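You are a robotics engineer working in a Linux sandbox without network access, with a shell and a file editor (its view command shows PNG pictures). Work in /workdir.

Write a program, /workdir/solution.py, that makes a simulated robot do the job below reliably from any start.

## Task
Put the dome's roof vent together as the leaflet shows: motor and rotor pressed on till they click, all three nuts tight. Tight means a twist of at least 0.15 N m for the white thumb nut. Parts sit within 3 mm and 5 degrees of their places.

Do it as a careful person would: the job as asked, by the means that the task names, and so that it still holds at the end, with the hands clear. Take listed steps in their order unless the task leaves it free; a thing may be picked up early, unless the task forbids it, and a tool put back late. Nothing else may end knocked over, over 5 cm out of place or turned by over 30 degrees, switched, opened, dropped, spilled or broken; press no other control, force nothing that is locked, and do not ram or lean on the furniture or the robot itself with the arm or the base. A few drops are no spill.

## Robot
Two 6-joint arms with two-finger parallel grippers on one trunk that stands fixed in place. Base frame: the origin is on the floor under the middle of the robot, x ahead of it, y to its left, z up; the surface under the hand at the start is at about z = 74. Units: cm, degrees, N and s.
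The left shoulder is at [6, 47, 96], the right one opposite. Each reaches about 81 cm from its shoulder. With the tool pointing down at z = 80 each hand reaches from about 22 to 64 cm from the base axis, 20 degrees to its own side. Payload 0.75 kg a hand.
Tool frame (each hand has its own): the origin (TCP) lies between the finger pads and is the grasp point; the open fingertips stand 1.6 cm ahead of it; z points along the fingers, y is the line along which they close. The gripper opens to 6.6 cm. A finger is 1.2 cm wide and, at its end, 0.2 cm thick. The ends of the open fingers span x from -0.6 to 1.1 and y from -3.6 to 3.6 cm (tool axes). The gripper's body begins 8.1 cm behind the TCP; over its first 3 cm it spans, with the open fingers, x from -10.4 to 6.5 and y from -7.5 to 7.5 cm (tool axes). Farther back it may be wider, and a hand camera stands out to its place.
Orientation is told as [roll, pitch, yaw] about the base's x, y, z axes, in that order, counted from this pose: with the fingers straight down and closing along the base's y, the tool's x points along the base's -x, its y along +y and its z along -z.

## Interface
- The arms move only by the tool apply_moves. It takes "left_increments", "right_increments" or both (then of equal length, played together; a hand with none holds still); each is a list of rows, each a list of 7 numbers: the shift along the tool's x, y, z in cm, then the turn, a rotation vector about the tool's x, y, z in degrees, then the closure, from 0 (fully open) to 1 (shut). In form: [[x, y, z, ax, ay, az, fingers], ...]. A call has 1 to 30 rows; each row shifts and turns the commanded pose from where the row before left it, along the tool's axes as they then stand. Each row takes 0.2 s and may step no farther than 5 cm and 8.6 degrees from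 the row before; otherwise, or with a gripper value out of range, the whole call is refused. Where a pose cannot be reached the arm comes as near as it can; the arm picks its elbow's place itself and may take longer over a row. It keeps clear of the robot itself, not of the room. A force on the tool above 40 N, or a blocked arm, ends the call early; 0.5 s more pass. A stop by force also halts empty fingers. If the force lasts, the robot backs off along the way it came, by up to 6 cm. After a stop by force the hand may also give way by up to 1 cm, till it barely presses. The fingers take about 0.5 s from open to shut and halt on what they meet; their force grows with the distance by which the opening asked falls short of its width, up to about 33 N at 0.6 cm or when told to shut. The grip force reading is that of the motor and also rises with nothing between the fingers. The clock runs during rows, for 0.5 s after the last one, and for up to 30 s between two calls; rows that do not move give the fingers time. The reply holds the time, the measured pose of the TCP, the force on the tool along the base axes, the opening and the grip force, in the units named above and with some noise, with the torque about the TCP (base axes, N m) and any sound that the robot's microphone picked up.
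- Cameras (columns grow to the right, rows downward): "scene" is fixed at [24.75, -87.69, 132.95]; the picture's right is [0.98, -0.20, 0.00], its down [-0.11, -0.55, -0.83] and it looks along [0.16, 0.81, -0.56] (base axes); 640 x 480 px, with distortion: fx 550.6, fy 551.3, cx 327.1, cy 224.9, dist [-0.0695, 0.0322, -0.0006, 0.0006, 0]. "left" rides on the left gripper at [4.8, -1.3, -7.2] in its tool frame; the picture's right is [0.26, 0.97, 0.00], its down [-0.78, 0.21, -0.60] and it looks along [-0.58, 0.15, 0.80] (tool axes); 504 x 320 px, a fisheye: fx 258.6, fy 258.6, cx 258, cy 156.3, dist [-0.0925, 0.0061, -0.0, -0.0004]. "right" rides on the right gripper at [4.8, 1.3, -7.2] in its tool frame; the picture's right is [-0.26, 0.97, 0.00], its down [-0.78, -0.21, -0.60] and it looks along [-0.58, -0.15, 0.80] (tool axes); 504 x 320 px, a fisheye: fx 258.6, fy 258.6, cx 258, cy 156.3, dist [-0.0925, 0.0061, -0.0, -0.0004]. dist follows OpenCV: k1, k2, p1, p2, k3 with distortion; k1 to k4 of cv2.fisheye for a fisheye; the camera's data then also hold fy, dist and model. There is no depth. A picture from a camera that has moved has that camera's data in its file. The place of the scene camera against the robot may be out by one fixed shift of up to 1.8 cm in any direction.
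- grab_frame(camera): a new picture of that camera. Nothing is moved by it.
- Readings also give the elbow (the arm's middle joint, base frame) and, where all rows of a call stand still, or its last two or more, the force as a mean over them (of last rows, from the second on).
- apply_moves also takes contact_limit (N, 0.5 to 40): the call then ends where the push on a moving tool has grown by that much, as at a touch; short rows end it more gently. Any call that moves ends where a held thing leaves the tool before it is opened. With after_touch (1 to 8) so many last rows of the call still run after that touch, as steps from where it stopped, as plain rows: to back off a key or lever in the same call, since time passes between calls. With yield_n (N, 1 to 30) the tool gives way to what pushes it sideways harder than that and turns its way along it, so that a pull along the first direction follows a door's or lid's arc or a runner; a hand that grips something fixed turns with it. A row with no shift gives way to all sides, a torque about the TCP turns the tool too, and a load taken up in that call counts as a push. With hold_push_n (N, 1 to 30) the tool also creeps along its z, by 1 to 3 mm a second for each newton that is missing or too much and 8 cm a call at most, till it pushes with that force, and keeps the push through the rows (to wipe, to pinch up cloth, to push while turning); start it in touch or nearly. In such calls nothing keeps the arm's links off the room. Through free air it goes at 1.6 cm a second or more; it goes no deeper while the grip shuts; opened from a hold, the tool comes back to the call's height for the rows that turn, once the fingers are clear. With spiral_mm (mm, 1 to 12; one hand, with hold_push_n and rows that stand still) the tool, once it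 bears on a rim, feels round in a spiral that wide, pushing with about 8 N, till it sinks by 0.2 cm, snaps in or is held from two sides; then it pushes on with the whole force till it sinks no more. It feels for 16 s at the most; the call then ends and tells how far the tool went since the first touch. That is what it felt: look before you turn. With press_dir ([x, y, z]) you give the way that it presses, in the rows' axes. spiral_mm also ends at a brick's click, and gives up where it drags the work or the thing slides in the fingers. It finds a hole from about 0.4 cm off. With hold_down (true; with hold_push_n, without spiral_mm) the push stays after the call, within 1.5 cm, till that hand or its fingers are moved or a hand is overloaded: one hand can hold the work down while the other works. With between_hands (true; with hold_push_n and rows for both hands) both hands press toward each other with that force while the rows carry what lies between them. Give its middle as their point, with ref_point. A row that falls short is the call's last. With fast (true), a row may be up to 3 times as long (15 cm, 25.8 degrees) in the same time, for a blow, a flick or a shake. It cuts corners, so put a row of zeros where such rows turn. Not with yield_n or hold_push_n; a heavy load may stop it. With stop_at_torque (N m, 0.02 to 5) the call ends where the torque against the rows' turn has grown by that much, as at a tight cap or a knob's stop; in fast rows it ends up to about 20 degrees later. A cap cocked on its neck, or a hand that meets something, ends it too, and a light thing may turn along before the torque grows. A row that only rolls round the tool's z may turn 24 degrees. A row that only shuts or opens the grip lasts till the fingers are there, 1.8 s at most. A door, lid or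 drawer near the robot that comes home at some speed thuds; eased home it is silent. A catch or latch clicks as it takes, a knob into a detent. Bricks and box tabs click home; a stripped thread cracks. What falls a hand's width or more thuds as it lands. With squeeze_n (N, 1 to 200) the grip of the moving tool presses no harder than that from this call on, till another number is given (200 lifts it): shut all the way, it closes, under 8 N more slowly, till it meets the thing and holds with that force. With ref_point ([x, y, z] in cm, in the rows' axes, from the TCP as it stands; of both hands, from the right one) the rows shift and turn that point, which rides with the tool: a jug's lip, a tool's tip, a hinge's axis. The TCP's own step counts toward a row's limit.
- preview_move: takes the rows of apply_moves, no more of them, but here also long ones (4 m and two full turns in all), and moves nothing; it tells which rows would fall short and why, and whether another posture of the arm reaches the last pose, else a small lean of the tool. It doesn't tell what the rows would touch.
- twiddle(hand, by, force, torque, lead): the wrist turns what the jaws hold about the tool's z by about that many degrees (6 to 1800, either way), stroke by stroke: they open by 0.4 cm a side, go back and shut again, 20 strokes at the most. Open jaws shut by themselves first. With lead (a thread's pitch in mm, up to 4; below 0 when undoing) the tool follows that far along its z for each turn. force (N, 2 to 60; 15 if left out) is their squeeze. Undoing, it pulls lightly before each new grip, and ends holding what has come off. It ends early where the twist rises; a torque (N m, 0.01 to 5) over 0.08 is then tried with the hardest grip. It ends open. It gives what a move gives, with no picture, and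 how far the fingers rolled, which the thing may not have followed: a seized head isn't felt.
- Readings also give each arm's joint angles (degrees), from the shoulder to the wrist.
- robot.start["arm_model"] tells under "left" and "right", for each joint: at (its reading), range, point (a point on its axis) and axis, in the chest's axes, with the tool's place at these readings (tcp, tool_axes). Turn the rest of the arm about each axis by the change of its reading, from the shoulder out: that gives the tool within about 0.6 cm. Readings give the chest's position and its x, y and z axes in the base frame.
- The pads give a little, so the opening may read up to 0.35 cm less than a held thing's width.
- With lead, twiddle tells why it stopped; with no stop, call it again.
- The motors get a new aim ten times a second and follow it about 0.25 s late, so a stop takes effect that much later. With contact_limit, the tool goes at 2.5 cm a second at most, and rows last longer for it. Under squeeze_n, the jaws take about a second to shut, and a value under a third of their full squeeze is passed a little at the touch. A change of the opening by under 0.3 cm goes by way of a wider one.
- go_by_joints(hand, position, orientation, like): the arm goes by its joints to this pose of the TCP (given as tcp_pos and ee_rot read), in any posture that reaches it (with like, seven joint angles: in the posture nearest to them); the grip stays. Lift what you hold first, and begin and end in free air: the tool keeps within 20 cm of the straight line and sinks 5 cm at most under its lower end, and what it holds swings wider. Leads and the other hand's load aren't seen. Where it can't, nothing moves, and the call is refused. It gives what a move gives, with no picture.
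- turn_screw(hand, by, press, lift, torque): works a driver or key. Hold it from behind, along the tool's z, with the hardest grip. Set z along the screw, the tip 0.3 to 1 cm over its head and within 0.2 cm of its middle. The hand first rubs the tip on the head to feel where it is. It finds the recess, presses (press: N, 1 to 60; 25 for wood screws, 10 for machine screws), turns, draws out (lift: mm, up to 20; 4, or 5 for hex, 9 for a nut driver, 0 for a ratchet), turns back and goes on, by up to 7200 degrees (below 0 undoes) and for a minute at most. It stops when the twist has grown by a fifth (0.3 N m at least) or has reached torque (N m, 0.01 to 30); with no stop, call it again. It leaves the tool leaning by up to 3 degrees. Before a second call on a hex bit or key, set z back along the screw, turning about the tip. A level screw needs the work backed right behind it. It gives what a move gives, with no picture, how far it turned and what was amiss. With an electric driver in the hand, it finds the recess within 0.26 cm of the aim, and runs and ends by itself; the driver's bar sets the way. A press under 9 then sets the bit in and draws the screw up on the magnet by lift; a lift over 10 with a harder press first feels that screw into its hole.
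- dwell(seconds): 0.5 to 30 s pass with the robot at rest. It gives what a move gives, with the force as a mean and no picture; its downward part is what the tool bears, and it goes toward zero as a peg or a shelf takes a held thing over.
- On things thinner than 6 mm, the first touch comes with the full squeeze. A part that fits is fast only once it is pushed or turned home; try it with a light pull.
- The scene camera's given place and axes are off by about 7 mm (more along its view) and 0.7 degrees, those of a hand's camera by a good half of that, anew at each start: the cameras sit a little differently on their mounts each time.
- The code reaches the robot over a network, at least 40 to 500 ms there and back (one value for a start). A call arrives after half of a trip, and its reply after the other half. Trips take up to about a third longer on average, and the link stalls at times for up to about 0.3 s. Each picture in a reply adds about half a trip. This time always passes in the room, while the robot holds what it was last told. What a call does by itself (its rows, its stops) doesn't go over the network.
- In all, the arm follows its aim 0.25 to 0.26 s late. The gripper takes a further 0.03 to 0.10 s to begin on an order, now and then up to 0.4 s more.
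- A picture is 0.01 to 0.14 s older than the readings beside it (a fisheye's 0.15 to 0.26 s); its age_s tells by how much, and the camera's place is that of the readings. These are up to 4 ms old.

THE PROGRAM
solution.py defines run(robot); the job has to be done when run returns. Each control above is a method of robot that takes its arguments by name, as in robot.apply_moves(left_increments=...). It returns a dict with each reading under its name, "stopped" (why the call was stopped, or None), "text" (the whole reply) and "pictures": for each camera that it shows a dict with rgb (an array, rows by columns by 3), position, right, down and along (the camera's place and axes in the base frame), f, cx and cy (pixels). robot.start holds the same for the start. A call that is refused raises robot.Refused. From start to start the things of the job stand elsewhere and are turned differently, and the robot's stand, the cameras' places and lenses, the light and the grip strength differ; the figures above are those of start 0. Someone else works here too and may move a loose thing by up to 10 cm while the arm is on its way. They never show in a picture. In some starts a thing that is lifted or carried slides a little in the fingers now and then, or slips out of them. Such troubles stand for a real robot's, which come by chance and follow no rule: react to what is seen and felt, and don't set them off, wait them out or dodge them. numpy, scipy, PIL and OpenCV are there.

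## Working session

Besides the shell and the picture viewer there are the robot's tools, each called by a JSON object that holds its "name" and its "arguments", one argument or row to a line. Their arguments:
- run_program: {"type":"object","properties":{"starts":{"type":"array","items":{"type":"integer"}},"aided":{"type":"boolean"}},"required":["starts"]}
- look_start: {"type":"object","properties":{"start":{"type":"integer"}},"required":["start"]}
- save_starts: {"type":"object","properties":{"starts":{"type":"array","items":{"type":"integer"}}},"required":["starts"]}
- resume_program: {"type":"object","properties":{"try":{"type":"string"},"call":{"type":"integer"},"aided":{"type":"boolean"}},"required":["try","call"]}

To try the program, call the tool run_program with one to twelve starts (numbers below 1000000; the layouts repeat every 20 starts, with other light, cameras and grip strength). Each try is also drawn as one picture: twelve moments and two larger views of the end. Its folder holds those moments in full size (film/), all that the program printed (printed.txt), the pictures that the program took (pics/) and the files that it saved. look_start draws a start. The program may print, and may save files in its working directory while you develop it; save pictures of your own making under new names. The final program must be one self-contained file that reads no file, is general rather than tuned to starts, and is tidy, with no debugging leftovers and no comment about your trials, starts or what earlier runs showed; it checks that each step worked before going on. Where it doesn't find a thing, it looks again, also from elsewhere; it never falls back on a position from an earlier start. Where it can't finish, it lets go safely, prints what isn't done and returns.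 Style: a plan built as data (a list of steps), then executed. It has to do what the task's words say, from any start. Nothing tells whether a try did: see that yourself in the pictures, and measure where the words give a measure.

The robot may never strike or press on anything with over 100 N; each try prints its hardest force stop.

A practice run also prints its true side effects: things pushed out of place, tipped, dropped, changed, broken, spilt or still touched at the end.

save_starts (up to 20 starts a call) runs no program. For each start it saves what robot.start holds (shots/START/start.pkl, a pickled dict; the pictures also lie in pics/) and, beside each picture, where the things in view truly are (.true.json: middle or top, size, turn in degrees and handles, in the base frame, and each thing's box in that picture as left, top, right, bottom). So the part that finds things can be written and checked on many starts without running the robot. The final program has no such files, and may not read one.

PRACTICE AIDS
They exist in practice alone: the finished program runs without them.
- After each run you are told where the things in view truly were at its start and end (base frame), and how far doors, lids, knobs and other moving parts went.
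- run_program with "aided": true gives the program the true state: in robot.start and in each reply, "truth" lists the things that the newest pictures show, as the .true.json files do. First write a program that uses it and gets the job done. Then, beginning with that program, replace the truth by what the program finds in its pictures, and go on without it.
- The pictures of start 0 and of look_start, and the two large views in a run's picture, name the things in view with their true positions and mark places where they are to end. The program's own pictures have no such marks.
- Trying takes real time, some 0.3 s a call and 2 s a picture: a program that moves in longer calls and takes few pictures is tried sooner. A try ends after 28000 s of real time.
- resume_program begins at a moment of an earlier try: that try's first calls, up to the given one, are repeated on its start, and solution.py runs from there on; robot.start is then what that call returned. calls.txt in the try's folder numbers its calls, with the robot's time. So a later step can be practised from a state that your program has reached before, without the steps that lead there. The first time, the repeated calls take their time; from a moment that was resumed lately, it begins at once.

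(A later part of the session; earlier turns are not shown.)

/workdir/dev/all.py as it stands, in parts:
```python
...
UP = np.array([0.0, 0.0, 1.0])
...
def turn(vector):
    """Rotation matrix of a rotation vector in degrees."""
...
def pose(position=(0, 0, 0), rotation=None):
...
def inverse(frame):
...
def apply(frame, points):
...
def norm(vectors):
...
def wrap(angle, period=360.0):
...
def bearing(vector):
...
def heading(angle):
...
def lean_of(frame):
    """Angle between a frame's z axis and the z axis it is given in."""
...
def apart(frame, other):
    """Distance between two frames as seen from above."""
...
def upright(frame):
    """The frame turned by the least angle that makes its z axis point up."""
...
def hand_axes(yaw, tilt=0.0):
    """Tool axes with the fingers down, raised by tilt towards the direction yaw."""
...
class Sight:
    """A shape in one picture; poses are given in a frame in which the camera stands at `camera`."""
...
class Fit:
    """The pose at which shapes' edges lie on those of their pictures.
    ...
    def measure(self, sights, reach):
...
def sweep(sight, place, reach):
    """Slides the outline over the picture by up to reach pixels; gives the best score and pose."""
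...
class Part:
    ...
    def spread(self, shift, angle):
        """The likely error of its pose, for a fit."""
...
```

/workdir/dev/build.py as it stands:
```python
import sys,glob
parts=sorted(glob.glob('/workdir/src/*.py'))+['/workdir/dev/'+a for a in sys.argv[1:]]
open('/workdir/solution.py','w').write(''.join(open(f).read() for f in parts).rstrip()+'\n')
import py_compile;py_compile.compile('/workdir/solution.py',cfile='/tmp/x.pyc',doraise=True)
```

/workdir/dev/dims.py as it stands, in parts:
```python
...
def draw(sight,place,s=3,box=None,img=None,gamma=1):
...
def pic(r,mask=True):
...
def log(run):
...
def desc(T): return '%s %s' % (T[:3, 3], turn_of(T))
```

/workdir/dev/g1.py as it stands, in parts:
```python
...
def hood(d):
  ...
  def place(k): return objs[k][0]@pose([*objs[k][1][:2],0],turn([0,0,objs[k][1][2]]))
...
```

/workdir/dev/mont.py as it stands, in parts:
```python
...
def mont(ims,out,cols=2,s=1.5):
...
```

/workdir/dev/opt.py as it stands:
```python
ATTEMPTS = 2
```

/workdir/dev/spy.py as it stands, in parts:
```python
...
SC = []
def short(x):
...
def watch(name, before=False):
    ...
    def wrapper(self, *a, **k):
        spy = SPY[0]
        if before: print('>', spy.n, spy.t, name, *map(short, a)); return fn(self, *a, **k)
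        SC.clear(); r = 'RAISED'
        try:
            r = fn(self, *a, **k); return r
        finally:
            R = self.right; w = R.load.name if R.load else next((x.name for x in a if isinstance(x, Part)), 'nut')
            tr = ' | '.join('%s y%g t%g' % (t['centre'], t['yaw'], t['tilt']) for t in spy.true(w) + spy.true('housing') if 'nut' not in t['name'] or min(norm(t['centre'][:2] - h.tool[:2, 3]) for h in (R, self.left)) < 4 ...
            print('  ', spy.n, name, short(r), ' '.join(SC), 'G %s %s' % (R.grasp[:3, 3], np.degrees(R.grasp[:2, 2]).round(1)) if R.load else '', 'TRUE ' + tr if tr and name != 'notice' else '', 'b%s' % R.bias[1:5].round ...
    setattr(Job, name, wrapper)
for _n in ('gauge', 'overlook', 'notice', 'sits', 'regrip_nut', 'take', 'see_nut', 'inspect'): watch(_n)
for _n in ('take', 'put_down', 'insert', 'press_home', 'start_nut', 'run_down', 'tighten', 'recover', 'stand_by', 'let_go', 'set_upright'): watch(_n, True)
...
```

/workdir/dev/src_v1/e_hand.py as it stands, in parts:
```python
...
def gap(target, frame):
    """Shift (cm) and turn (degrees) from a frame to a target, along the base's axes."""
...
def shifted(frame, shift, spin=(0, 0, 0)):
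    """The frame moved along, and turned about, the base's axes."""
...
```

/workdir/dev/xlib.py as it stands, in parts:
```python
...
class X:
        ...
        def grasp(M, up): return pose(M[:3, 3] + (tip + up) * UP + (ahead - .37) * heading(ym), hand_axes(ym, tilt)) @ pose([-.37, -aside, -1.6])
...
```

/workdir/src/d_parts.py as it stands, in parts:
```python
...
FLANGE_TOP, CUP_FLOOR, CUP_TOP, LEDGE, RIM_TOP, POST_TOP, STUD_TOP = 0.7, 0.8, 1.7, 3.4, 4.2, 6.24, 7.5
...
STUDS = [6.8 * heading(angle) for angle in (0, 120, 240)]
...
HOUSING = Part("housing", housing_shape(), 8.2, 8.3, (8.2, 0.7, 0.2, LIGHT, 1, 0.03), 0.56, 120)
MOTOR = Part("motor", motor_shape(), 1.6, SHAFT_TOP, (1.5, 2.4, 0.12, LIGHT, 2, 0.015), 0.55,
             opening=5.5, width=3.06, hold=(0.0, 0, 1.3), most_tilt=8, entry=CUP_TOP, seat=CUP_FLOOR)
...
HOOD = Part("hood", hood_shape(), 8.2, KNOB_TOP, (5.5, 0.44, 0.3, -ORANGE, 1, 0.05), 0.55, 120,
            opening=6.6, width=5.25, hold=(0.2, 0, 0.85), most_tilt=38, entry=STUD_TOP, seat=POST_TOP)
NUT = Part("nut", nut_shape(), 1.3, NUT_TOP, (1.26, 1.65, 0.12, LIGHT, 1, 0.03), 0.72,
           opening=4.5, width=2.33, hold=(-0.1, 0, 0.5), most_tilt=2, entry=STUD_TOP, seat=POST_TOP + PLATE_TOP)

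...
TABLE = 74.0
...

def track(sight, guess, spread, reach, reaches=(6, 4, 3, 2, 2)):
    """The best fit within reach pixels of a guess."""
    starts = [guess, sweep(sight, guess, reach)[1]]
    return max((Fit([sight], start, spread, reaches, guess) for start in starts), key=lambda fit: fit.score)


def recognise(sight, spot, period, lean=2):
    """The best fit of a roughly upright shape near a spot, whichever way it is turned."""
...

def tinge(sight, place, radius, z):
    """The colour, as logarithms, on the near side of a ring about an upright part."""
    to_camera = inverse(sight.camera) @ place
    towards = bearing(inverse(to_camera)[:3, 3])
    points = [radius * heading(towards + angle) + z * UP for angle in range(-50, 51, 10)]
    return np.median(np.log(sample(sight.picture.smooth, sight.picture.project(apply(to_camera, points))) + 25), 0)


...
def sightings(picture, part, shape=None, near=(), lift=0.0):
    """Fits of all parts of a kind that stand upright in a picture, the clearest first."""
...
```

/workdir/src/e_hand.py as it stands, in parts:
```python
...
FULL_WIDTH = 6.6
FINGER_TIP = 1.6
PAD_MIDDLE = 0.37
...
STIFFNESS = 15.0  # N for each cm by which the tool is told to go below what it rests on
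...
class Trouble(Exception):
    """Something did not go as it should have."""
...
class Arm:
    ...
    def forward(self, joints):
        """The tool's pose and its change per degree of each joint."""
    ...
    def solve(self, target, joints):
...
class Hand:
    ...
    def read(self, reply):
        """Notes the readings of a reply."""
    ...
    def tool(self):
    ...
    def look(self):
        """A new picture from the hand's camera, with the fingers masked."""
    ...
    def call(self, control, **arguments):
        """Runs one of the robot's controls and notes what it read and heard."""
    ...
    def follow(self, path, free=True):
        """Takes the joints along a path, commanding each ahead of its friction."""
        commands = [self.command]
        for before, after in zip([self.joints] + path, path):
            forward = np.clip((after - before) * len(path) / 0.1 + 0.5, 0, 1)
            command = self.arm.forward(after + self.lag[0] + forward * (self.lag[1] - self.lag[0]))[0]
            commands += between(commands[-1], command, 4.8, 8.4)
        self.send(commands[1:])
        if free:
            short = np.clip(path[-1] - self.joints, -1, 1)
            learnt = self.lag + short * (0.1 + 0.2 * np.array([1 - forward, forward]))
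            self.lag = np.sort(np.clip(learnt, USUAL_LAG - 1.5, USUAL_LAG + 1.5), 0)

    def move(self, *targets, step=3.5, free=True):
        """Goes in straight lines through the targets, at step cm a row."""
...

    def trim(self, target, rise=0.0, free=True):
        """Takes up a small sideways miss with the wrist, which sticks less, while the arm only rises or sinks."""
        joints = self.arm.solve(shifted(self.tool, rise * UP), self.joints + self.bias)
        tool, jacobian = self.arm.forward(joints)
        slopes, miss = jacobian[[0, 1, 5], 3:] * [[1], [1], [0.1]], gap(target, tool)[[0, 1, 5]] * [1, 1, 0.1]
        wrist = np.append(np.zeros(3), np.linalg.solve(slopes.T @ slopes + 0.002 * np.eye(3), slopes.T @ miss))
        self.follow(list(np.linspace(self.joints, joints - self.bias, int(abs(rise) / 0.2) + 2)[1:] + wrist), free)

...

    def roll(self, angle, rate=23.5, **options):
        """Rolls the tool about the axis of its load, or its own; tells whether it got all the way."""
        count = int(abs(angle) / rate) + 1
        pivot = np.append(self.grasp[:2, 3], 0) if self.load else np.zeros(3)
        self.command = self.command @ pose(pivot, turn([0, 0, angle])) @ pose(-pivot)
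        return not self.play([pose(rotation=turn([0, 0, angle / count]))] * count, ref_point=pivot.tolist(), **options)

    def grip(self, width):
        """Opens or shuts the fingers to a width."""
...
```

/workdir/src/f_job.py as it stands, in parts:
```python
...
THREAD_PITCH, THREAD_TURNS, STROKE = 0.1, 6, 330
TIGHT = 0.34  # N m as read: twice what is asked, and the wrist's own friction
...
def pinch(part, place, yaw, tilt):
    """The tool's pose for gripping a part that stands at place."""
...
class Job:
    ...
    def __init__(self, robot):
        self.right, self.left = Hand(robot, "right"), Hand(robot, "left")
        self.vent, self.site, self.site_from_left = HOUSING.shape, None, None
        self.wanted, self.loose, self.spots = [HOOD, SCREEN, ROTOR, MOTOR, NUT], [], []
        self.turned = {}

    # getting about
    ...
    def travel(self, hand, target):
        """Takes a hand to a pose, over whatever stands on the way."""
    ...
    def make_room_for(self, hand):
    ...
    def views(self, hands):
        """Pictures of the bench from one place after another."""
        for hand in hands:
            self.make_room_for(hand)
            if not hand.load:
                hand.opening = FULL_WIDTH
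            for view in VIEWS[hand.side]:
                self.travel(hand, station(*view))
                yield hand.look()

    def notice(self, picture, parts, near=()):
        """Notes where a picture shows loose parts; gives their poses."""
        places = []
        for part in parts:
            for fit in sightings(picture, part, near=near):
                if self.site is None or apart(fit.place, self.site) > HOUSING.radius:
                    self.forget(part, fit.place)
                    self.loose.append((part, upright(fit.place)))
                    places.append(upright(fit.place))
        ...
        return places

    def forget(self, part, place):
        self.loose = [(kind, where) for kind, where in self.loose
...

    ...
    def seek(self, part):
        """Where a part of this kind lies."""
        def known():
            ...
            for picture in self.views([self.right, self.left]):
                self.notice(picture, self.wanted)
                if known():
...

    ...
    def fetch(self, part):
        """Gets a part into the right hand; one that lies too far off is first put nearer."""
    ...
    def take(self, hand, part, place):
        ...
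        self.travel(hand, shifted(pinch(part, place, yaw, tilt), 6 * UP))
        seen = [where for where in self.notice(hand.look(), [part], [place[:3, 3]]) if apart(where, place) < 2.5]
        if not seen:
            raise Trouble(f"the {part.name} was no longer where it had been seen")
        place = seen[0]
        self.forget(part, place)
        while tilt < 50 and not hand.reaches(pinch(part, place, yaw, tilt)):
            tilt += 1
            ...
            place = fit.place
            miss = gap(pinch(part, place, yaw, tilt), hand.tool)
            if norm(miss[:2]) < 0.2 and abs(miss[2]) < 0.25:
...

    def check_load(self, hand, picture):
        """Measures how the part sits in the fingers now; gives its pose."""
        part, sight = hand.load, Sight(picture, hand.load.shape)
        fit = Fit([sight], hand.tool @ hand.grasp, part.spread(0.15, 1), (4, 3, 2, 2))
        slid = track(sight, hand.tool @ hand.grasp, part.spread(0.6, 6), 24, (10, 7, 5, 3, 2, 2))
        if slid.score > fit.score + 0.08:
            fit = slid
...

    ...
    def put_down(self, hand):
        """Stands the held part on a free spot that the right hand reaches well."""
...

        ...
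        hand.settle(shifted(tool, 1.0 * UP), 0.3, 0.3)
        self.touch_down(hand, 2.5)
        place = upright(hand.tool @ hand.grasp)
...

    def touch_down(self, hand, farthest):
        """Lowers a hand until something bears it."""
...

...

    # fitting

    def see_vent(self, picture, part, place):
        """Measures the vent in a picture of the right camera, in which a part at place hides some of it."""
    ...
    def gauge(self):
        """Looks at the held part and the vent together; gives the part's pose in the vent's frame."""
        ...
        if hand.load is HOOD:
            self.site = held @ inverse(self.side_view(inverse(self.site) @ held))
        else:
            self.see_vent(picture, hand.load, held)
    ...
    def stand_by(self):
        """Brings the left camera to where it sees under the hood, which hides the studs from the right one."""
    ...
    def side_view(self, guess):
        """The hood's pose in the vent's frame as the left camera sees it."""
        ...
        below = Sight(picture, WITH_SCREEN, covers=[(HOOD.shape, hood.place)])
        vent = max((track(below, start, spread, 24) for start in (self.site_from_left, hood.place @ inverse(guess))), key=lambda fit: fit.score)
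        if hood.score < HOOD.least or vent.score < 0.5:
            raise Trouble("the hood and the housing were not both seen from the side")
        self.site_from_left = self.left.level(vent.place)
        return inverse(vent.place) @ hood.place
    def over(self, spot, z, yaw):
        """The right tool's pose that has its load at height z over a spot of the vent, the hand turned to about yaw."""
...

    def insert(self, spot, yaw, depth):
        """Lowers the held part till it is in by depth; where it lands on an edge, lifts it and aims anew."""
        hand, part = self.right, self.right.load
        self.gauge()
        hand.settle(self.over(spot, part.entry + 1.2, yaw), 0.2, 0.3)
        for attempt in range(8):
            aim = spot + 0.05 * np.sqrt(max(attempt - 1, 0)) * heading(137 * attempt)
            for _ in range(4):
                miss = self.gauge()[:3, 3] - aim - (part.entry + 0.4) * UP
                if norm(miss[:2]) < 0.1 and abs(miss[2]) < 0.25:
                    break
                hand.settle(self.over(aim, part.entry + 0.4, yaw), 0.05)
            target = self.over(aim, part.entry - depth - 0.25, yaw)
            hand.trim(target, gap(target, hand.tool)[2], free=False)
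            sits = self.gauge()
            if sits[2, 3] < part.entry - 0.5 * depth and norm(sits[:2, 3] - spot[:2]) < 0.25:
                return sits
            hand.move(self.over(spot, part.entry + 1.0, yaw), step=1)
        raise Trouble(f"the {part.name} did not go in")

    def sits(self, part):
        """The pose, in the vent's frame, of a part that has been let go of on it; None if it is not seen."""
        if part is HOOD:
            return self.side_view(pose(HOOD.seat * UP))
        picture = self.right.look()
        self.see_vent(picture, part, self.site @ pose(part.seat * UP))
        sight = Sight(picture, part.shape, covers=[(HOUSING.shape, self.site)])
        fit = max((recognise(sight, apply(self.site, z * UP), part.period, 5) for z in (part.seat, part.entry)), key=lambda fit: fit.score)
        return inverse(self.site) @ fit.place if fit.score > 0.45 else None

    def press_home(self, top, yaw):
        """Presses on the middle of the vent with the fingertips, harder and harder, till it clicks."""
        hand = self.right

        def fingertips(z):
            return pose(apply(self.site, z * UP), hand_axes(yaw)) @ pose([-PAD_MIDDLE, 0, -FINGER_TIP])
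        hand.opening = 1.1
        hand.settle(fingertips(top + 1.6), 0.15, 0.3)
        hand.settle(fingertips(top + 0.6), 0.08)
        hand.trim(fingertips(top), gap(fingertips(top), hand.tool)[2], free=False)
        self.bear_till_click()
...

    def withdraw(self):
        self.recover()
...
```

View /workdir/pics/b.png

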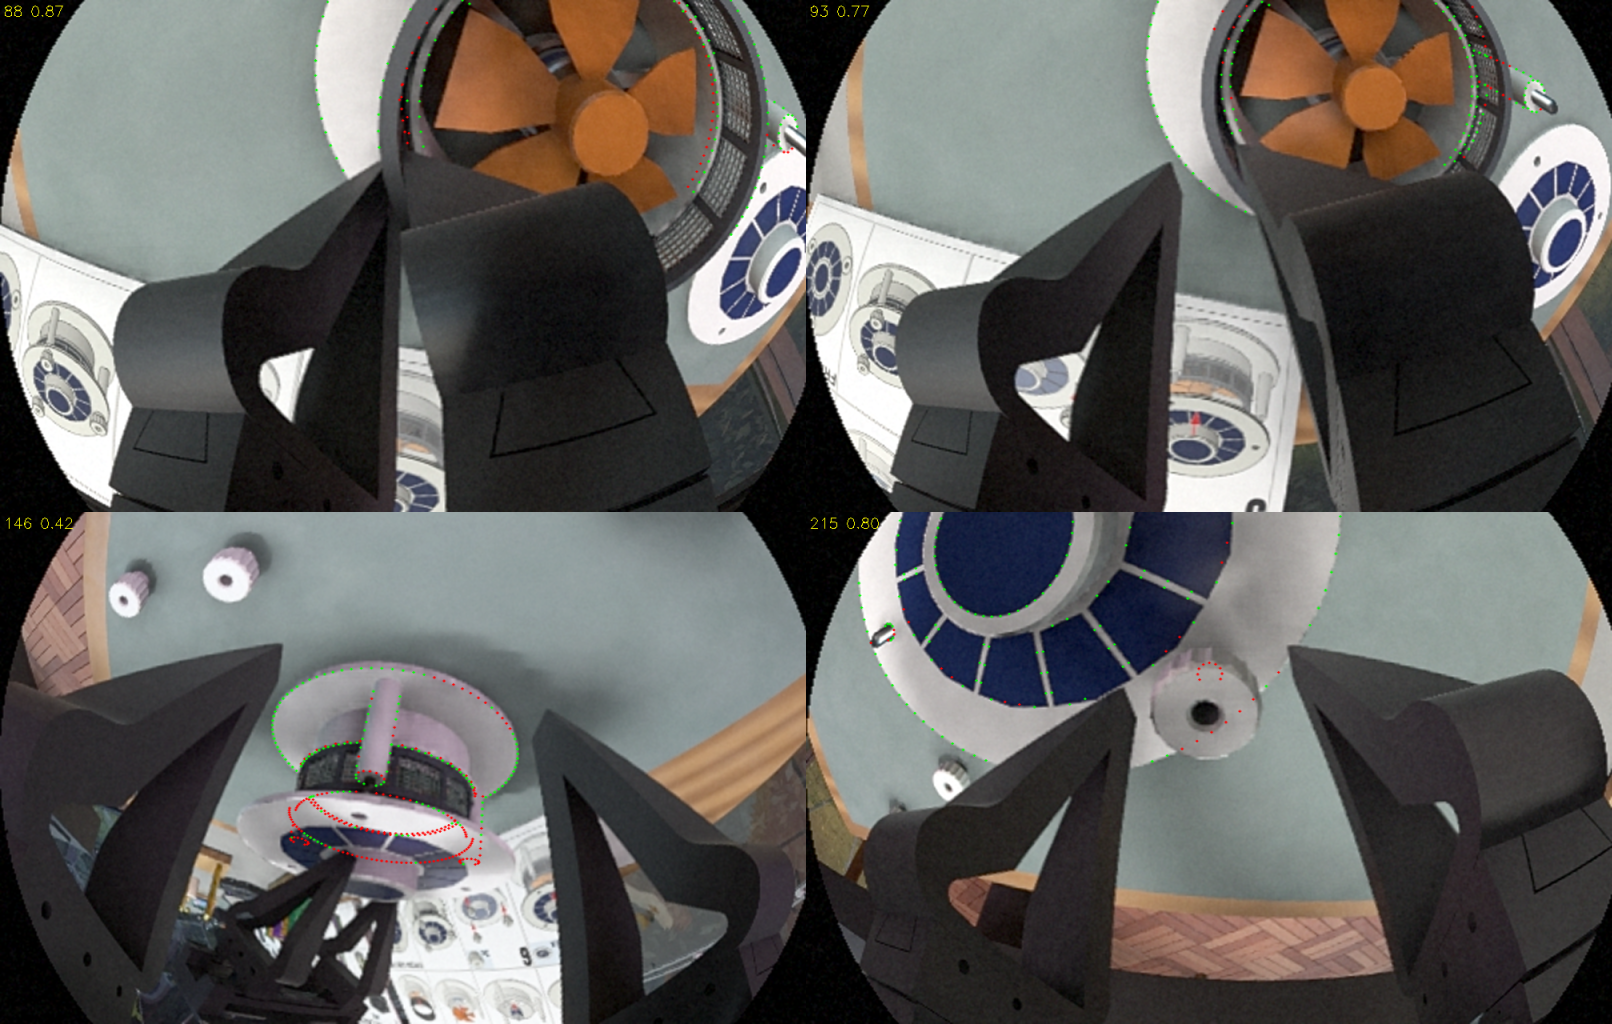

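```bash
cd /workdir; python3 - <<'E'
p='src/e_hand.py';s=open(p).read()
a=s.index("    def trim(self");b=s.index("    def roll(self")
s=s[:a]+'''    def miss(self, target):
        """How far the tool is from a pose, as the shift and turn of its load."""
        point = pose(self.grasp[:3, 3] if self.load else FINGER_TIP * UP)
        return gap(target @ point, self.tool @ point)

    def trim(self, target, rise=0.0, free=True):
        """Takes up a small sideways miss with the wrist, which sticks less, while the arm only rises or sinks."""
        joints = self.arm.solve(shifted(self.tool, rise * UP), self.joints + self.bias)
        weights = np.array([1, 1, 0.1])
        slopes, miss = self.arm.forward(joints)[1][[0, 1, 5], 3:] * weights[:, None], self.miss(target)[[0, 1, 5]] * weights
        wrist = np.append(np.zeros(3), np.linalg.solve(slopes.T @ slopes + 0.002 * np.eye(3), 0.9 * slopes.T @ miss))
        self.follow(list(np.linspace(self.joints, joints - self.bias, int(abs(rise) / 0.2) + 2)[1:] + wrist), free)

    def settle(self, target, within, height=0.15):
        """Goes to a pose, and again until the readings agree with it."""
        for _ in range(6):
            miss = self.miss(target)
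            if abs(miss[2]) > height or norm(miss[:2]) > max(0.3, within) or norm(miss[3:]) > 1.2:
                self.move(target, step=1.5)
            elif norm(miss[:2]) > within:
                self.trim(target)
            else:
                return

    def bear(self, force):
        """Pushes down with about this force."""
        self.move(shifted(self.tool, -force / STIFFNESS * UP), step=0.25, free=False)

'''+s[b:]
s=s.replace('''        if free:
            short''','''        if free and self.force[2] > 22:
            raise Trouble(f"the {self.side} hand came down on something")
        if free:
            short''')
open(p,'w').write(s)

p='src/f_job.py';s=open(p).read()
s=s.replace('''        part, sight = hand.load, Sight(picture, hand.load.shape)
''','''        part, sight = hand.load, Sight(picture, hand.load.shape, covers=[(HOUSING.shape, self.site)])
''')
s=s.replace("if slid.score > fit.score + 0.08:","if slid.score > max(fit.score + 0.08, 0.6):")
a=s.index("    def touch_down");b=s.index("    # fitting")
s=s[:a]+'''    def touch_down(self, hand):
        """Lowers a hand until something bears it."""
        for _ in range(8):
            before = hand.tool[2, 3]
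            hand.bear(7)
            if before - hand.tool[2, 3] < 0.15:
                return

    def let_go(self, hand, lift):
        """Opens the fingers a little where they are, and draws them off."""
        hand.bear(0)
        hand.grip(min(hand.width + 1.4, FULL_WIDTH))
        hand.move(shifted(hand.tool, 2 * UP), shifted(hand.tool, lift * UP), step=1.5)

'''+s[b:]
s=s.replace("self.touch_down(hand, 2.5)","self.touch_down(hand)")
a=s.index("    def insert(self");b=s.index("    def withdraw")
s=s[:a]+'''    def insert(self, spot, yaw, depth):
        """Lowers the held part till it is in by depth; where it lands on an edge, lifts it and aims anew."""
        hand, part = self.right, self.right.load
        self.gauge()
        hand.settle(self.over(spot, part.entry + 1.2, yaw), 0.2, 0.3)
        for attempt in range(8):
            aim = spot + 0.05 * np.sqrt(max(attempt - 1, 0)) * heading(137 * attempt)
            for within in (0.1, 0.1, 0.14):
                miss = self.gauge()[:3, 3] - aim - (part.entry + 0.4) * UP
                if norm(miss[:2]) < within and abs(miss[2]) < 0.25:
                    break
                hand.settle(self.over(aim, part.entry + 0.4, yaw), 0.07)
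            target = self.over(aim, part.entry - depth - 0.25, yaw)
            hand.trim(target, hand.miss(target)[2], free=False)
            sits = self.gauge()
            if sits[2, 3] < part.entry - 0.5 * depth and norm(sits[:2, 3] - spot[:2]) < 0.25:
                return
            hand.move(self.over(spot, part.entry + 1.0, yaw), step=1)
        raise Trouble(f"the {part.name} did not go in")

    def between_studs(self):
        """The right hand's yaw at which its fingers open between the studs."""
        facing = self.right.facing(self.site)
        return facing + wrap(bearing(self.site[:3, 0]) + 30 - facing, 120)

    def sits(self, part):
        """Looks for a part on the middle of the vent; gives its pose in the vent's frame, or None."""
        if part is HOOD:
            self.stand_by()
            return self.side_view(pose(HOOD.seat * UP))
        hand, yaw = self.right, self.between_studs()
        hand.opening = FULL_WIDTH
        self.travel(hand, pose(self.site[:3, 3] + 12 * UP - 1.5 * heading(yaw), hand_axes(yaw)))
        picture = hand.look()
        self.see_vent(picture, part, self.site @ pose(part.seat * UP))
        sight = Sight(picture, part.shape, covers=[(HOUSING.shape, self.site)])
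        seated, perched = (recognise(sight, apply(self.site, z * UP), part.period, 5) for z in (part.seat, part.entry))
        fit = perched if perched.score > seated.score + 0.1 else seated
        return inverse(self.site) @ fit.place if fit.score > 0.5 else None

    def press_home(self, top):
        """Presses on the middle of the vent with the fingertips till it clicks."""
        hand, yaw = self.right, self.between_studs()

        def fingertips(z):
            return pose(apply(self.site, z * UP), hand_axes(yaw)) @ pose([-PAD_MIDDLE, 0, -FINGER_TIP])
        hand.opening = 1.1
        hand.settle(fingertips(top + 1.6), 0.15, 0.3)
        hand.settle(fingertips(top + 0.6), 0.08)
        hand.trim(fingertips(top), hand.miss(fingertips(top))[2], free=False)
        self.bear_till_click()
        hand.move(hand.tool, shifted(hand.tool, 4 * UP), step=1.5)

    def bear_till_click(self):
        for force in (8, 12, 16, 20, 24, 28):
            if self.right.clicks <= 0 and self.right.force[2] < 32:
                self.right.bear(force)

    def set_on(self, part):
        """Brings a part to the middle of the vent, pushes it down into place and lets go."""
        hand = self.right
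        self.fetch(part)
        yaw = hand.facing(self.site) + 25 if part is HOOD else self.between_studs()
        self.brought, hand.clicks = part, 0
        self.travel(hand, self.over(np.zeros(3), STUD_TOP + 2, yaw))
        if part is HOOD:
            self.stand_by()
        self.insert(np.zeros(3), yaw, 0.25 if part is MOTOR else 0.6)
        self.touch_down(hand)
        if part is MOTOR:
            self.bear_till_click()
        self.let_go(hand, 5)

    def mount(self, part, top, built):
        """Puts a part on the middle of the vent; one with a top to press on is pressed till it clicks."""
        def centred():
            return sits is not None and norm(sits[:2, 3]) < 0.3 and lean_of(sits) < 4 and sits[2, 3] < part.entry - 0.2
        sits = self.sits(part) if self.brought is part else None
        if not centred():
            if sits is not None:
                self.take(self.right, part, self.site @ sits)
            self.set_on(part)
            sits = self.sits(part)
        if top and centred() and self.right.clicks <= 0:
            self.press_home(sits[2, 3] + top)
            sits = self.sits(part)
        if not centred() or abs(sits[2, 3] - part.seat) > 0.35:
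            raise Trouble(f"the {part.name} was not seen in its seat")
        if top and self.right.clicks <= 0:
            raise Trouble(f"the {part.name} did not click")
        self.vent = built
        self.wanted.remove(part)

    # nuts

    def stroke_start(self, stud):
        """The hand's yaw over a stud from which the wrist can roll farthest clockwise."""
        return self.right.facing(self.site @ pose(STUDS[stud])) + STROKE / 2

    def nut_place(self, stud):
        """Where the nut on a stud should be after the turns it has had."""
        height = NUT.seat + THREAD_PITCH * max(THREAD_TURNS - self.turned[stud] / 360, 0)
        return upright(self.site @ pose(STUDS[stud] + height * UP))

    def see_nut(self, stud):
        """Measures the vent; tells whether there is a nut on this stud."""
        picture = self.right.look()
        self.see_vent(picture, NUT, self.nut_place(stud))
        return track(Sight(picture, NUT.shape), self.nut_place(stud), [0.1, 0.1, 0.3, 1, 1, 0.1], 4).score > 0.45

    def start_nut(self, stud):
        """Sets a nut on a stud."""
        hand = self.right
        self.fetch(NUT)
        self.travel(hand, self.over(STUDS[stud], STUD_TOP + 3, self.stroke_start(stud) - STROKE / 2))
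        hand.roll(-STROKE / 2 - hand.joints[5])
        self.turned[stud] = 0
        self.insert(STUDS[stud], self.stroke_start(stud), 0.28)

    def return_to_nut(self, stud):
        """Brings the empty hand over a stud; tells whether a nut is on it."""
        self.right.opening = NUT.opening
        self.travel(self.right, shifted(pinch(NUT, self.nut_place(stud), self.stroke_start(stud) - STROKE / 2, 0), 4 * UP))
        self.right.roll(-STROKE / 2 - self.right.joints[5])
        if self.see_nut(stud):
            return True
        self.right.roll(-self.right.joints[5])
        return False

    def regrip_nut(self, stud):
        """Lets go of the nut, rolls the wrist back and grips it again."""
        hand = self.right
        hand.bear(0)
        hand.grip(NUT.opening)
        hand.roll(-STROKE / 2 - hand.joints[5])
        for _ in range(4):
            if not self.see_nut(stud):
                raise Trouble("the nut was not seen on its stud")
            target = pinch(NUT, self.nut_place(stud), self.stroke_start(stud), 0)
            far = norm(hand.miss(target)[:3]) > 0.7
            hand.settle(target, 0.15)
            if not far:
                break
        hand.grip(0)
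        if abs(hand.width - NUT.width) > 0.3:
            raise Trouble("the fingers did not close on the nut")
        hand.load, hand.grasp = NUT, inverse(hand.tool) @ self.nut_place(stud)
        hand.grasp[1, 3] = 0

    def stroke(self, stud):
        """Turns the held nut as far as the wrist goes, slowly near the thread's end; tells whether it came tight.

        The hand bears down meanwhile, so that the housing does not turn along.
        """
        hand, first, tight = self.right, self.right.joints[5], False
        easy = min(360 * THREAD_TURNS - 80 - self.turned[stud], STROKE / 2 - first)
        if easy > 10:
            hand.bear(7)
            hand.roll(easy, stop_at_torque=0.25)
        while not tight and hand.joints[5] < STROKE / 2 - 20:
            hand.bear(13)
            if not hand.roll(STROKE / 2 - 10 - hand.joints[5], 3, stop_at_torque=0.15):
                tight = self.wring()
        self.turned[stud] += hand.joints[5] - first
        return tight

    def wring(self):
        """Raises the twist on the held nut little by little; tells whether the nut stood the full measure."""
        hand = self.right
        hand.bear(13)
        for _ in range(10):
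            hand.roll(0.7)
            if hand.twist > TIGHT:
                hand.call("dwell", seconds=0.5)
                if hand.twist > TIGHT - 0.04:
                    return True
        return False

    def fasten(self, stud):
        """Screws a nut onto a stud, stroke by stroke, till it is tight."""
        if stud not in self.turned or not self.return_to_nut(stud):
            self.start_nut(stud)
            self.stroke(stud)
        for _ in range(THREAD_TURNS + 4):
            self.regrip_nut(stud)
            if self.stroke(stud) and self.gauge()[2, 3] < NUT.seat + 0.3 and self.right.grasp[2, 3] > FINGER_TIP + 0.1:
                self.let_go(self.right, 5)
                self.right.roll(-self.right.joints[5])
                return
        raise Trouble("the nut did not come tight")

    # when things go wrong

    def is_in(self, hand):
        """Whether the held part has entered its place on the vent."""
        at = (inverse(self.site) @ hand.tool @ hand.grasp)[:3, 3]
        spots = STUDS if hand.load is NUT else [np.zeros(3)]
        return at[2] < hand.load.entry - 0.15 and any(norm((at - spot)[:2]) < 0.5 for spot in spots)

    def recover(self):
        """Leaves both hands empty and above everything."""
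        for hand in (self.left, self.right):
            if hand.load and not self.is_in(hand):
                hand.move(shifted(hand.tool, 3 * UP), step=1)
            elif hand.tool[2, 3] < TABLE + 12:
                self.let_go(hand, 5)
            if abs(hand.joints[5]) > 90:
                hand.roll(-hand.joints[5])
            if hand.load:
                self.make_room_for(hand)
                self.put_down(hand)

'''+s[b:]
s=s.replace("        self.turned = {}\n","        self.brought, self.turned = None, {}\n")
s=s.replace('''            self.site = held @ inverse(self.side_view(inverse(self.site) @ held))
''','''            sits = self.side_view(inverse(self.site) @ held)
            if sits is None:
                raise Trouble("the hood and the housing were not both seen from the side")
            self.site = held @ inverse(sits)
''')
s=s.replace('''vent.score < 0.5:
            raise Trouble("the hood and the housing were not both seen from the side")
''','''vent.score < 0.5:
            return None
''')
s=s.replace('''        hand.opening = FULL_WIDTH
        self.travel(hand, next(filter(hand.reaches, beside)))
        self.site_from_left = upright(self.site)
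''','''        target = next(filter(hand.reaches, beside))
        if apart(hand.tool, target) > 3:
            hand.opening, self.site_from_left = FULL_WIDTH, upright(self.site)
            self.travel(hand, target)
''')
s=s.replace("miss = gap(pinch(part, place, yaw, tilt), hand.tool)","miss = hand.miss(pinch(part, place, yaw, tilt))")
open(p,'w').write(s)
p='src/d_parts.py';s=open(p).read()
s=s.replace("hold=(-0.1, 0, 0.5)","hold=(-0.1, 0, 0.6)")
open(p,'w').write(s)
p='dev/spy.py';s=open(p).read()
s=s.replace("'regrip_nut', 'take', 'see_nut'","'stroke', 'take', 'see_nut'")
open(p,'w').write(s)
E
python3 dev/build.py spy.py opt.py
```

```text
(no output)
```

{"name": "run_program", "arguments": {
  "starts": [0,2],
  "aided": true
}}

```text
start 0: the program ran to its end; ended at 72 s after 55 calls; force stops 0; side effects: none; picture: runs/024_start0/film.png
truly, at the start (base frame, cm): vent housing middle [48.2, -14.2, 77.8], turned -90.0 degrees; insect screen middle [51.8, -35.2, 75.4], turned -86.0 degrees; solar hood middle [50.7, 5.8, 75.0], turned -90.0 degrees; fan motor middle [29.8, -17.8, 75.7], turned -105.0 degrees; fan rotor middle [36.7, -31.1, 75.0], turned -90.0 degrees; white thumb nut middle [29.5, 3.2, 74.8], turned -123.0 degrees; white thumb nut middle [28.7, -9.0, 74.8], turned -67.0 degrees; white thumb nut middle [34.9, -5.3, 74.8], turned -82.0 degrees; brass post middle [35.7, -59.2, 79.8], turned -90.0 degrees; brass post middle [40.7, -59.2, 79.8], turned -90.0 degrees; green mosaic pane middle [54.7, -52.9, 79.4], turned 0.0 degrees; yellow mosaic pane middle [54.7, -56.5, 79.4], turned 0.0 degrees; vent leaflet middle [72.0, -31.2, 87.3], turned -90.0 degrees; brass post middle [35.7, -64.2, 79.8], turned -90.0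 degrees; brass post middle [40.7, -64.2, 79.8], turned -90.0 degrees; purple mosaic pane middle [54.7, -60.1, 79.4], turned 0.0 degrees
truly, at the end (base frame, cm): vent housing middle [48.2, -14.2, 77.8], turned -90.0 degrees; insect screen middle [51.8, -35.2, 75.4], turned -86.0 degrees; solar hood middle [50.7, 5.8, 75.0], turned -90.0 degrees; fan motor middle [48.2, -14.2, 76.5], turned -129.0 degrees; fan rotor middle [36.7, -31.1, 75.0], turned -90.0 degrees; white thumb nut middle [29.5, 3.2, 74.8], turned -123.0 degrees; white thumb nut middle [28.7, -9.0, 74.8], turned -67.0 degrees; white thumb nut middle [34.9, -5.3, 74.8], turned -82.0 degrees; brass post middle [35.7, -59.2, 79.8], turned -90.0 degrees; brass post middle [40.7, -59.2, 79.8], turned -90.0 degrees; brass post middle [35.7, -64.2, 79.8], turned -90.0 degrees; brass post middle [40.7, -64.2, 79.8], turned -90.0 degrees; green mosaic pane middle [54.7, -52.9, 79.4], turned 0.0 degrees; yellow mosaic pane middle [54.7, -56.5, 79.4], turned 0.0 degrees; post holder middle [38.2, -64.2, 74.9], turned -90.0 degrees; brass post middle [35.7, -69.2, 79.8], turned -90.0 degrees
truly, parts that move: dome door turns from 0 (shut) to 95 (open) degrees: 0 at the start, 0 to 0 on the way, 0 at the end
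press the motor into its cup till it clicks: the motor was not seen in its seat
press the motor into its cup till it clicks: the motor was no longer where it had been seen
Not done: press the motor into its cup till it clicks; press the rotor onto the shaft till it clicks; set the screen on its ledge; real 92 cpu 5

start 2: the program ran to its end; ended at 61 s after 53 calls; force stops 0; side effects: none; picture: runs/024_start2/film.png
truly, at the start (base frame, cm): vent housing middle [47.8, -12.7, 77.8], turned -93.0 degrees; insect screen middle [52.7, -32.2, 75.4], turned -90.0 degrees; solar hood middle [50.7, 5.8, 75.0], turned -90.0 degrees; fan motor middle [28.5, -20.3, 75.7], turned -94.0 degrees; fan rotor middle [39.4, -36.2, 75.0], turned -76.0 degrees; white thumb nut middle [35.6, 9.3, 74.8], turned -68.0 degrees; white thumb nut middle [30.3, 2.8, 74.8], turned -95.0 degrees; white thumb nut middle [31.7, -6.0, 74.8], turned -105.0 degrees; brass post middle [35.7, -59.2, 79.8], turned -90.0 degrees; brass post middle [40.7, -59.2, 79.8], turned -90.0 degrees; green mosaic pane middle [54.7, -52.9, 79.4], turned 0.0 degrees; vent leaflet middle [72.0, -31.2, 87.3], turned -90.0 degrees; yellow mosaic pane middle [54.7, -56.5, 79.4], turned 0.0 degrees
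truly, at the end (base frame, cm): vent housing middle [47.8, -12.7, 77.8], turned -93.0 degrees; insect screen middle [52.7, -32.2, 75.4], turned -90.0 degrees; solar hood middle [50.7, 5.8, 75.0], turned -90.0 degrees; fan motor middle [47.8, -12.7, 76.5], turned -120.0 degrees; fan rotor middle [39.4, -36.2, 75.0], turned -76.0 degrees; white thumb nut middle [35.6, 9.3, 74.8], turned -68.0 degrees; white thumb nut middle [30.3, 2.8, 74.8], turned -95.0 degrees; white thumb nut middle [31.7, -6.0, 74.8], turned -105.0 degrees; brass post middle [35.7, -59.2, 79.8], turned -90.0 degrees; brass post middle [40.7, -59.2, 79.8], turned -90.0 degrees; brass post middle [35.7, -64.2, 79.8], turned -90.0 degrees; brass post middle [40.7, -64.2, 79.8], turned -90.0 degrees; green mosaic pane middle [54.7, -52.9, 79.4], turned 0.0 degrees; yellow mosaic pane middle [54.7, -56.5, 79.4], turned 0.0 degrees; post holder middle [38.2, -64.2, 74.9], turned -90.0 degrees; brass post middle [35.7, -69.2, 79.8], turned -90.0 degrees
truly, parts that move: dome door turns from 0 (shut) to 95 (open) degrees: 0 at the start, 0 to 0 on the way, 0 at the end
press the motor into its cup till it clicks: the motor was not seen in its seat
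press the motor into its cup till it clicks: the motor was no longer where it had been seen
Not done: press the motor into its cup till it clicks; press the rotor onto the shaft till it clicks; set the screen on its ledge; real 78 cpu 6
```

```bash
cd /workdir; for r in 0 2; do sed -n '/insert/,$p' runs/024_start$r/out.txt | cut -c1-200 | head -16; done; cd dev; cat > t14.py <<'E'
from v import *
ims=[]
for run in ('024_start0','024_start2'):
    L=log(run);r=[r for r in L if 'sits' in r['where']][0];P=pic(r)
    v=track(Sight(P,HOUSING.shape,covers=[(MOTOR.shape,r['site']@pose(.8*UP))]),r['site'],[1,1,.5,1,1,4],24)
    S=Sight(P,MOTOR.shape,covers=[(HOUSING.shape,v.place)])
    for z in (.8,1.7):
        f=recognise(S,apply(v.place,z*UP),0,5);print(f.score,f.count,desc(inverse(v.place)@f.place));ims.append(draw(S,f.place,6,(100,100)))
    f=Fit([S],v.place@pose(.8*UP),MOTOR.spread(.05,.5));print(f.score,f.count,desc(inverse(v.place)@f.place));ims.append(draw(S,f.place,6,(100,100)))
mont(ims,'/workdir/pics/b.png',3,.8)
E
python3 t14.py
```

```text
> 19 30.6 insert [0. 0. 0.] 28.78 0.25
   20 gauge [-0.26 -0.21  8.72] y-21.9 t[0.9 0.9] 0.90/78 0.84/227 G [0.32 0.01 2.9 ] [-0.1 -0.1] TRUE [48.0, -14.4, 84.5] y-128 t1 | [48.2, -14.2, 77.8] y-90 t0 
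   23 gauge [-0.16 -0.07  3.02] y-22.3 t[0.4 0.3] 0.85/77 0.79/202 G [0.34 0.04 2.78] [ 0.3 -0.3] TRUE [48.1, -14.3, 78.6] y-129 t0 | [48.2, -14.2, 77.8] y-90 t0 
   30 gauge [-0.11 -0.03  2.06] y-22.4 t[0.5 0.3] 0.89/78 0.77/189 G [0.35 0.03 2.77] [ 0.2 -0.2] TRUE [48.1, -14.2, 77.7] y-129 t0 | [48.2, -14.2, 77.8] y-90 t0 
   33 gauge [-0.07 -0.07  2.09] y-22.1 t[0.6 0.3] 0.89/79 0.76/191 G [0.35 0.04 2.77] [ 0.2 -0.4] TRUE [48.2, -14.3, 77.7] y-128 t0 | [48.2, -14.2, 77.8] y-90 t0 
   35 gauge [-0.05 -0.03  1.06] y-22.2 t[-0.   0.1] 0.90/68 0.77/180 G [0.33 0.03 2.78] [ 0.4 -0.3] TRUE [48.2, -14.3, 76.7] y-129 t0 | [48.2, -14.2, 77.8] y-90 t0 
   ! 36 46.7 apply_moves {'heard': 'snap'}
> 37 47.9 let_go right 5
   42 sits [0.04 0.01 1.41] y1.0 t[-10.3  -2.2] 0.83/326 r0.80 r0.84  TRUE [48.2, -14.2, 76.5] y-129 t0 | [48.2, -14.2, 77.8] y-90 t0 
press the motor into its cup till it clicks: the motor was not seen in its seat
> 42 54.1 recover
> 42 54.1 let_go right 5
   47 overlook True 0.78/382  TRUE [48.2, -14.2, 77.8] y-90 t0 b[-0.  -0.1  2.6 -0.9]
   49 sits [-0.48 -0.27  2.  ] y1.2 t[-1.2  2.7] 0.83/340 r0.72 r0.83  TRUE [48.2, -14.2, 76.5] y-129 t0 | [48.2, -14.2, 77.8] y-90 t0 
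> 49 62.1 take right motor [ 47.57 -13.76  76.  ] y0.0 t[-1.1  2.7]
   51 notice [] r0.77 r0.70 r0.56 r0.51   
> 20 27.7 insert [0. 0. 0.] 22.82 0.25
   21 gauge [-0.2  -0.42  8.9 ] y-19.3 t[0.8 0.9] 0.86/75 0.83/236 G [0.28 0.   2.78] [-0.1  0.1] TRUE [47.7, -13.1, 84.5] y-120 t1 | [47.8, -12.7, 77.8] y-93 t0 
   25 gauge [-0.1   0.04  2.75] y-19.5 t[ 0.4 -0.2] 0.78/75 0.76/216 G [0.3  0.02 2.7 ] [ 0.1 -0.1] TRUE [47.8, -12.7, 78.4] y-120 t1 | [47.8, -12.7, 77.8] y-93 t0 
   32 gauge [-0.04  0.07  2.34] y-19.7 t[0.2 0.3] 0.80/75 0.78/212 G [0.3  0.02 2.7 ] [ 0.1 -0.1] TRUE [47.9, -12.6, 78.0] y-120 t0 | [47.8, -12.7, 77.8] y-93 t0 
   34 gauge [-0.1  -0.01  0.98] y-19.5 t[0.4 0.5] 0.87/63 0.78/190 G [0.29 0.03 2.71] [ 0.3 -0.2] TRUE [47.8, -12.7, 76.6] y-120 t1 | [47.8, -12.7, 77.8] y-93 t0 
   ! 35 40.1 apply_moves {'heard': 'snap'}
> 35 40.1 let_go right 5
   40 sits [-0.49 -0.19  1.82] y7.1 t[-1.4  0.6] 0.81/328 r0.85 r0.86  TRUE [47.8, -12.7, 76.5] y-120 t0 | [47.8, -12.7, 77.8] y-93 t0 
press the motor into its cup till it clicks: the motor was not seen in its seat
> 40 45.1 recover
> 40 45.1 let_go right 5
   45 overlook True 0.81/387  TRUE [47.8, -12.7, 77.8] y-93 t0 b[ 0.  -0.1 -2.6 -2. ]
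   47 sits [-0.47 -0.21  1.92] y7.2 t[-1.5  1.3] 0.84/355 r0.57 r0.81  TRUE [47.8, -12.7, 76.5] y-120 t0 | [47.8, -12.7, 77.8] y-93 t0 
> 47 52.1 take right motor [ 48.55 -13.59  75.93] y0.0 t[-1.4  1.5]
   49 notice [] r0.79 r0.79   
   49 take RAISED r0.79 r0.79  TRUE [47.8, -12.7, 76.5] y-120 t0 | [47.8, -12.7, 77.8] y-93 t0 
0.7993913671723488 78 [0.043 0.01  1.408] [  2.032 -10.36    1.18 ]
0.8352926840071654 108 [-0.517 -0.161  1.861] [-0.394 -0.672  1.178]
0.7260844283533513 94 [-0.03  -0.007  0.797] [ 0.053 -0.117 -0.   ]
0.8518921467754016 100 [-0.494 -0.186  1.814] [-0.723 -1.324  7.122]
0.8541692921715376 103 [-0.499 -0.195  1.848] [-0.96  -1.555  7.123]
0.6739336573888923 94 [-0.028 -0.006  0.804] [ 0.019 -0.152 -0.   ]
```

View /workdir/pics/b.png

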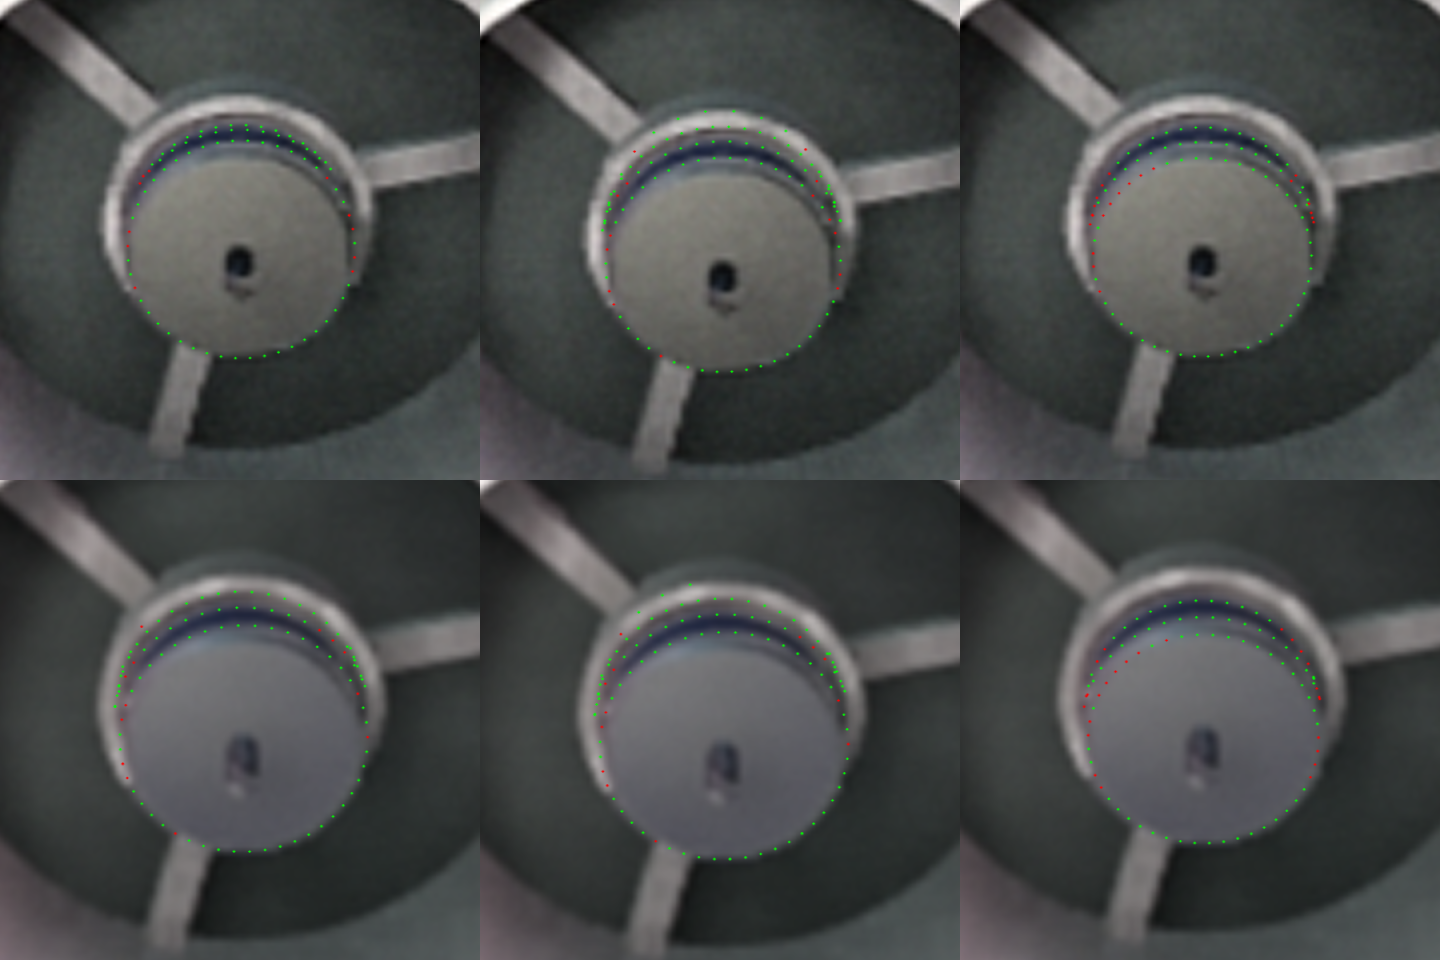

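```bash
cd /workdir; python3 - <<'E'
p='src/f_job.py';s=open(p).read()
a=s.index("        seated, perched = ");b=s.index("    def press_home")
s=s[:a]+'''        seats = spun(self.site @ pose(part.seat * UP), part.period)
        fit = best(Fit([sight], seat, [0.02, 0.02, 0.1, 0.3, 0.3, 10 if part.period else 0.1], (4, 3, 2, 2)) for seat in seats)
        if fit.score < 0.5:
            fit = recognise(sight, apply(self.site, part.entry * UP), part.period)
        return inverse(self.site) @ fit.place if fit.score > 0.5 else None

'''+s[b:]
s=s.replace('''        seen = [where for where in self.notice(hand.look(), [part], [place[:3, 3]]) if apart(where, place) < 2.5]
        if not seen:
            raise Trouble(f"the {part.name} was no longer where it had been seen")
        place = seen[0]
        self.forget(part, place)
''','''        place = next((fit.place for fit in sightings(hand.look(), part, near=[place[:3, 3]]) if apart(fit.place, place) < 2.5), None)
        if place is None:
            raise Trouble(f"the {part.name} was no longer where it had been seen")
''')
a=s.index("    def notice");b=s.index("    def forget")
s=s[:a]+'''    def notice(self, picture):
        """Notes where a picture shows loose parts."""
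        for part in self.wanted:
            for place in (upright(fit.place) for fit in sightings(picture, part)):
                if apart(place, self.site) > HOUSING.radius:
                    self.forget(part, place)
                    self.loose.append((part, place))
                    self.spots += [place] * all(apart(place, spot) > 2 for spot in self.spots)

'''+s[b:]
s=s.replace("self.notice(picture, self.wanted)","self.notice(picture)")
s=s.replace("vent = max((track(below, start, spread, 24) for start in (self.site_from_left, hood.place @ inverse(guess))), key=lambda fit: fit.score)","vent = best(track(below, start, spread, 24) for start in (self.site_from_left, hood.place @ inverse(guess)))")
open(p,'w').write(s)
p='src/d_parts.py';s=open(p).read()
a=s.index("def track");b=s.index("def tinge")
s=s[:a]+'''def best(fits):
    return max(fits, key=lambda fit: fit.score)


def spun(place, period):
    """A pose turned in small steps through all the ways that look different."""
    return [place @ pose(rotation=turn([0, 0, yaw])) for yaw in np.arange(-period / 2, period / 2, 5)] or [place]


def track(sight, guess, spread, reach, reaches=(6, 4, 3, 2, 2)):
    """The best fit within reach pixels of a guess."""
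    return best(Fit([sight], start, spread, reaches, guess) for start in (guess, sweep(sight, guess, reach)[1]))


def recognise(sight, spot, period):
    """The best fit of a roughly upright shape near a spot, whichever way it is turned."""
    turned = spun(pose(spot), period) + spun(sweep(sight, pose(spot), 12)[1], period)
    starts = sorted((sweep(sight, place, 4) for place in turned), key=lambda found: -found[0])[:8]
    return best(Fit([sight], start, [2, 2, 0.4, 2, 2, 10 if period else 0.1]) for _, start in starts)


'''+s[b:]
open(p,'w').write(s)
p='dev/spy.py';s=open(p).read()
s=s.replace("print('  ', spy.n, name, short(r), ' '.join(SC),","print('  ', spy.n, name, short(r), ' '.join(SC) if name != 'notice' else ' '.join('%s%s' % (k.name[0], p[:2, 3].round(1)) for k, p in self.loose),")
open(p,'w').write(s)
E
python3 dev/build.py spy.py opt.py
```

```text
(no output)
```

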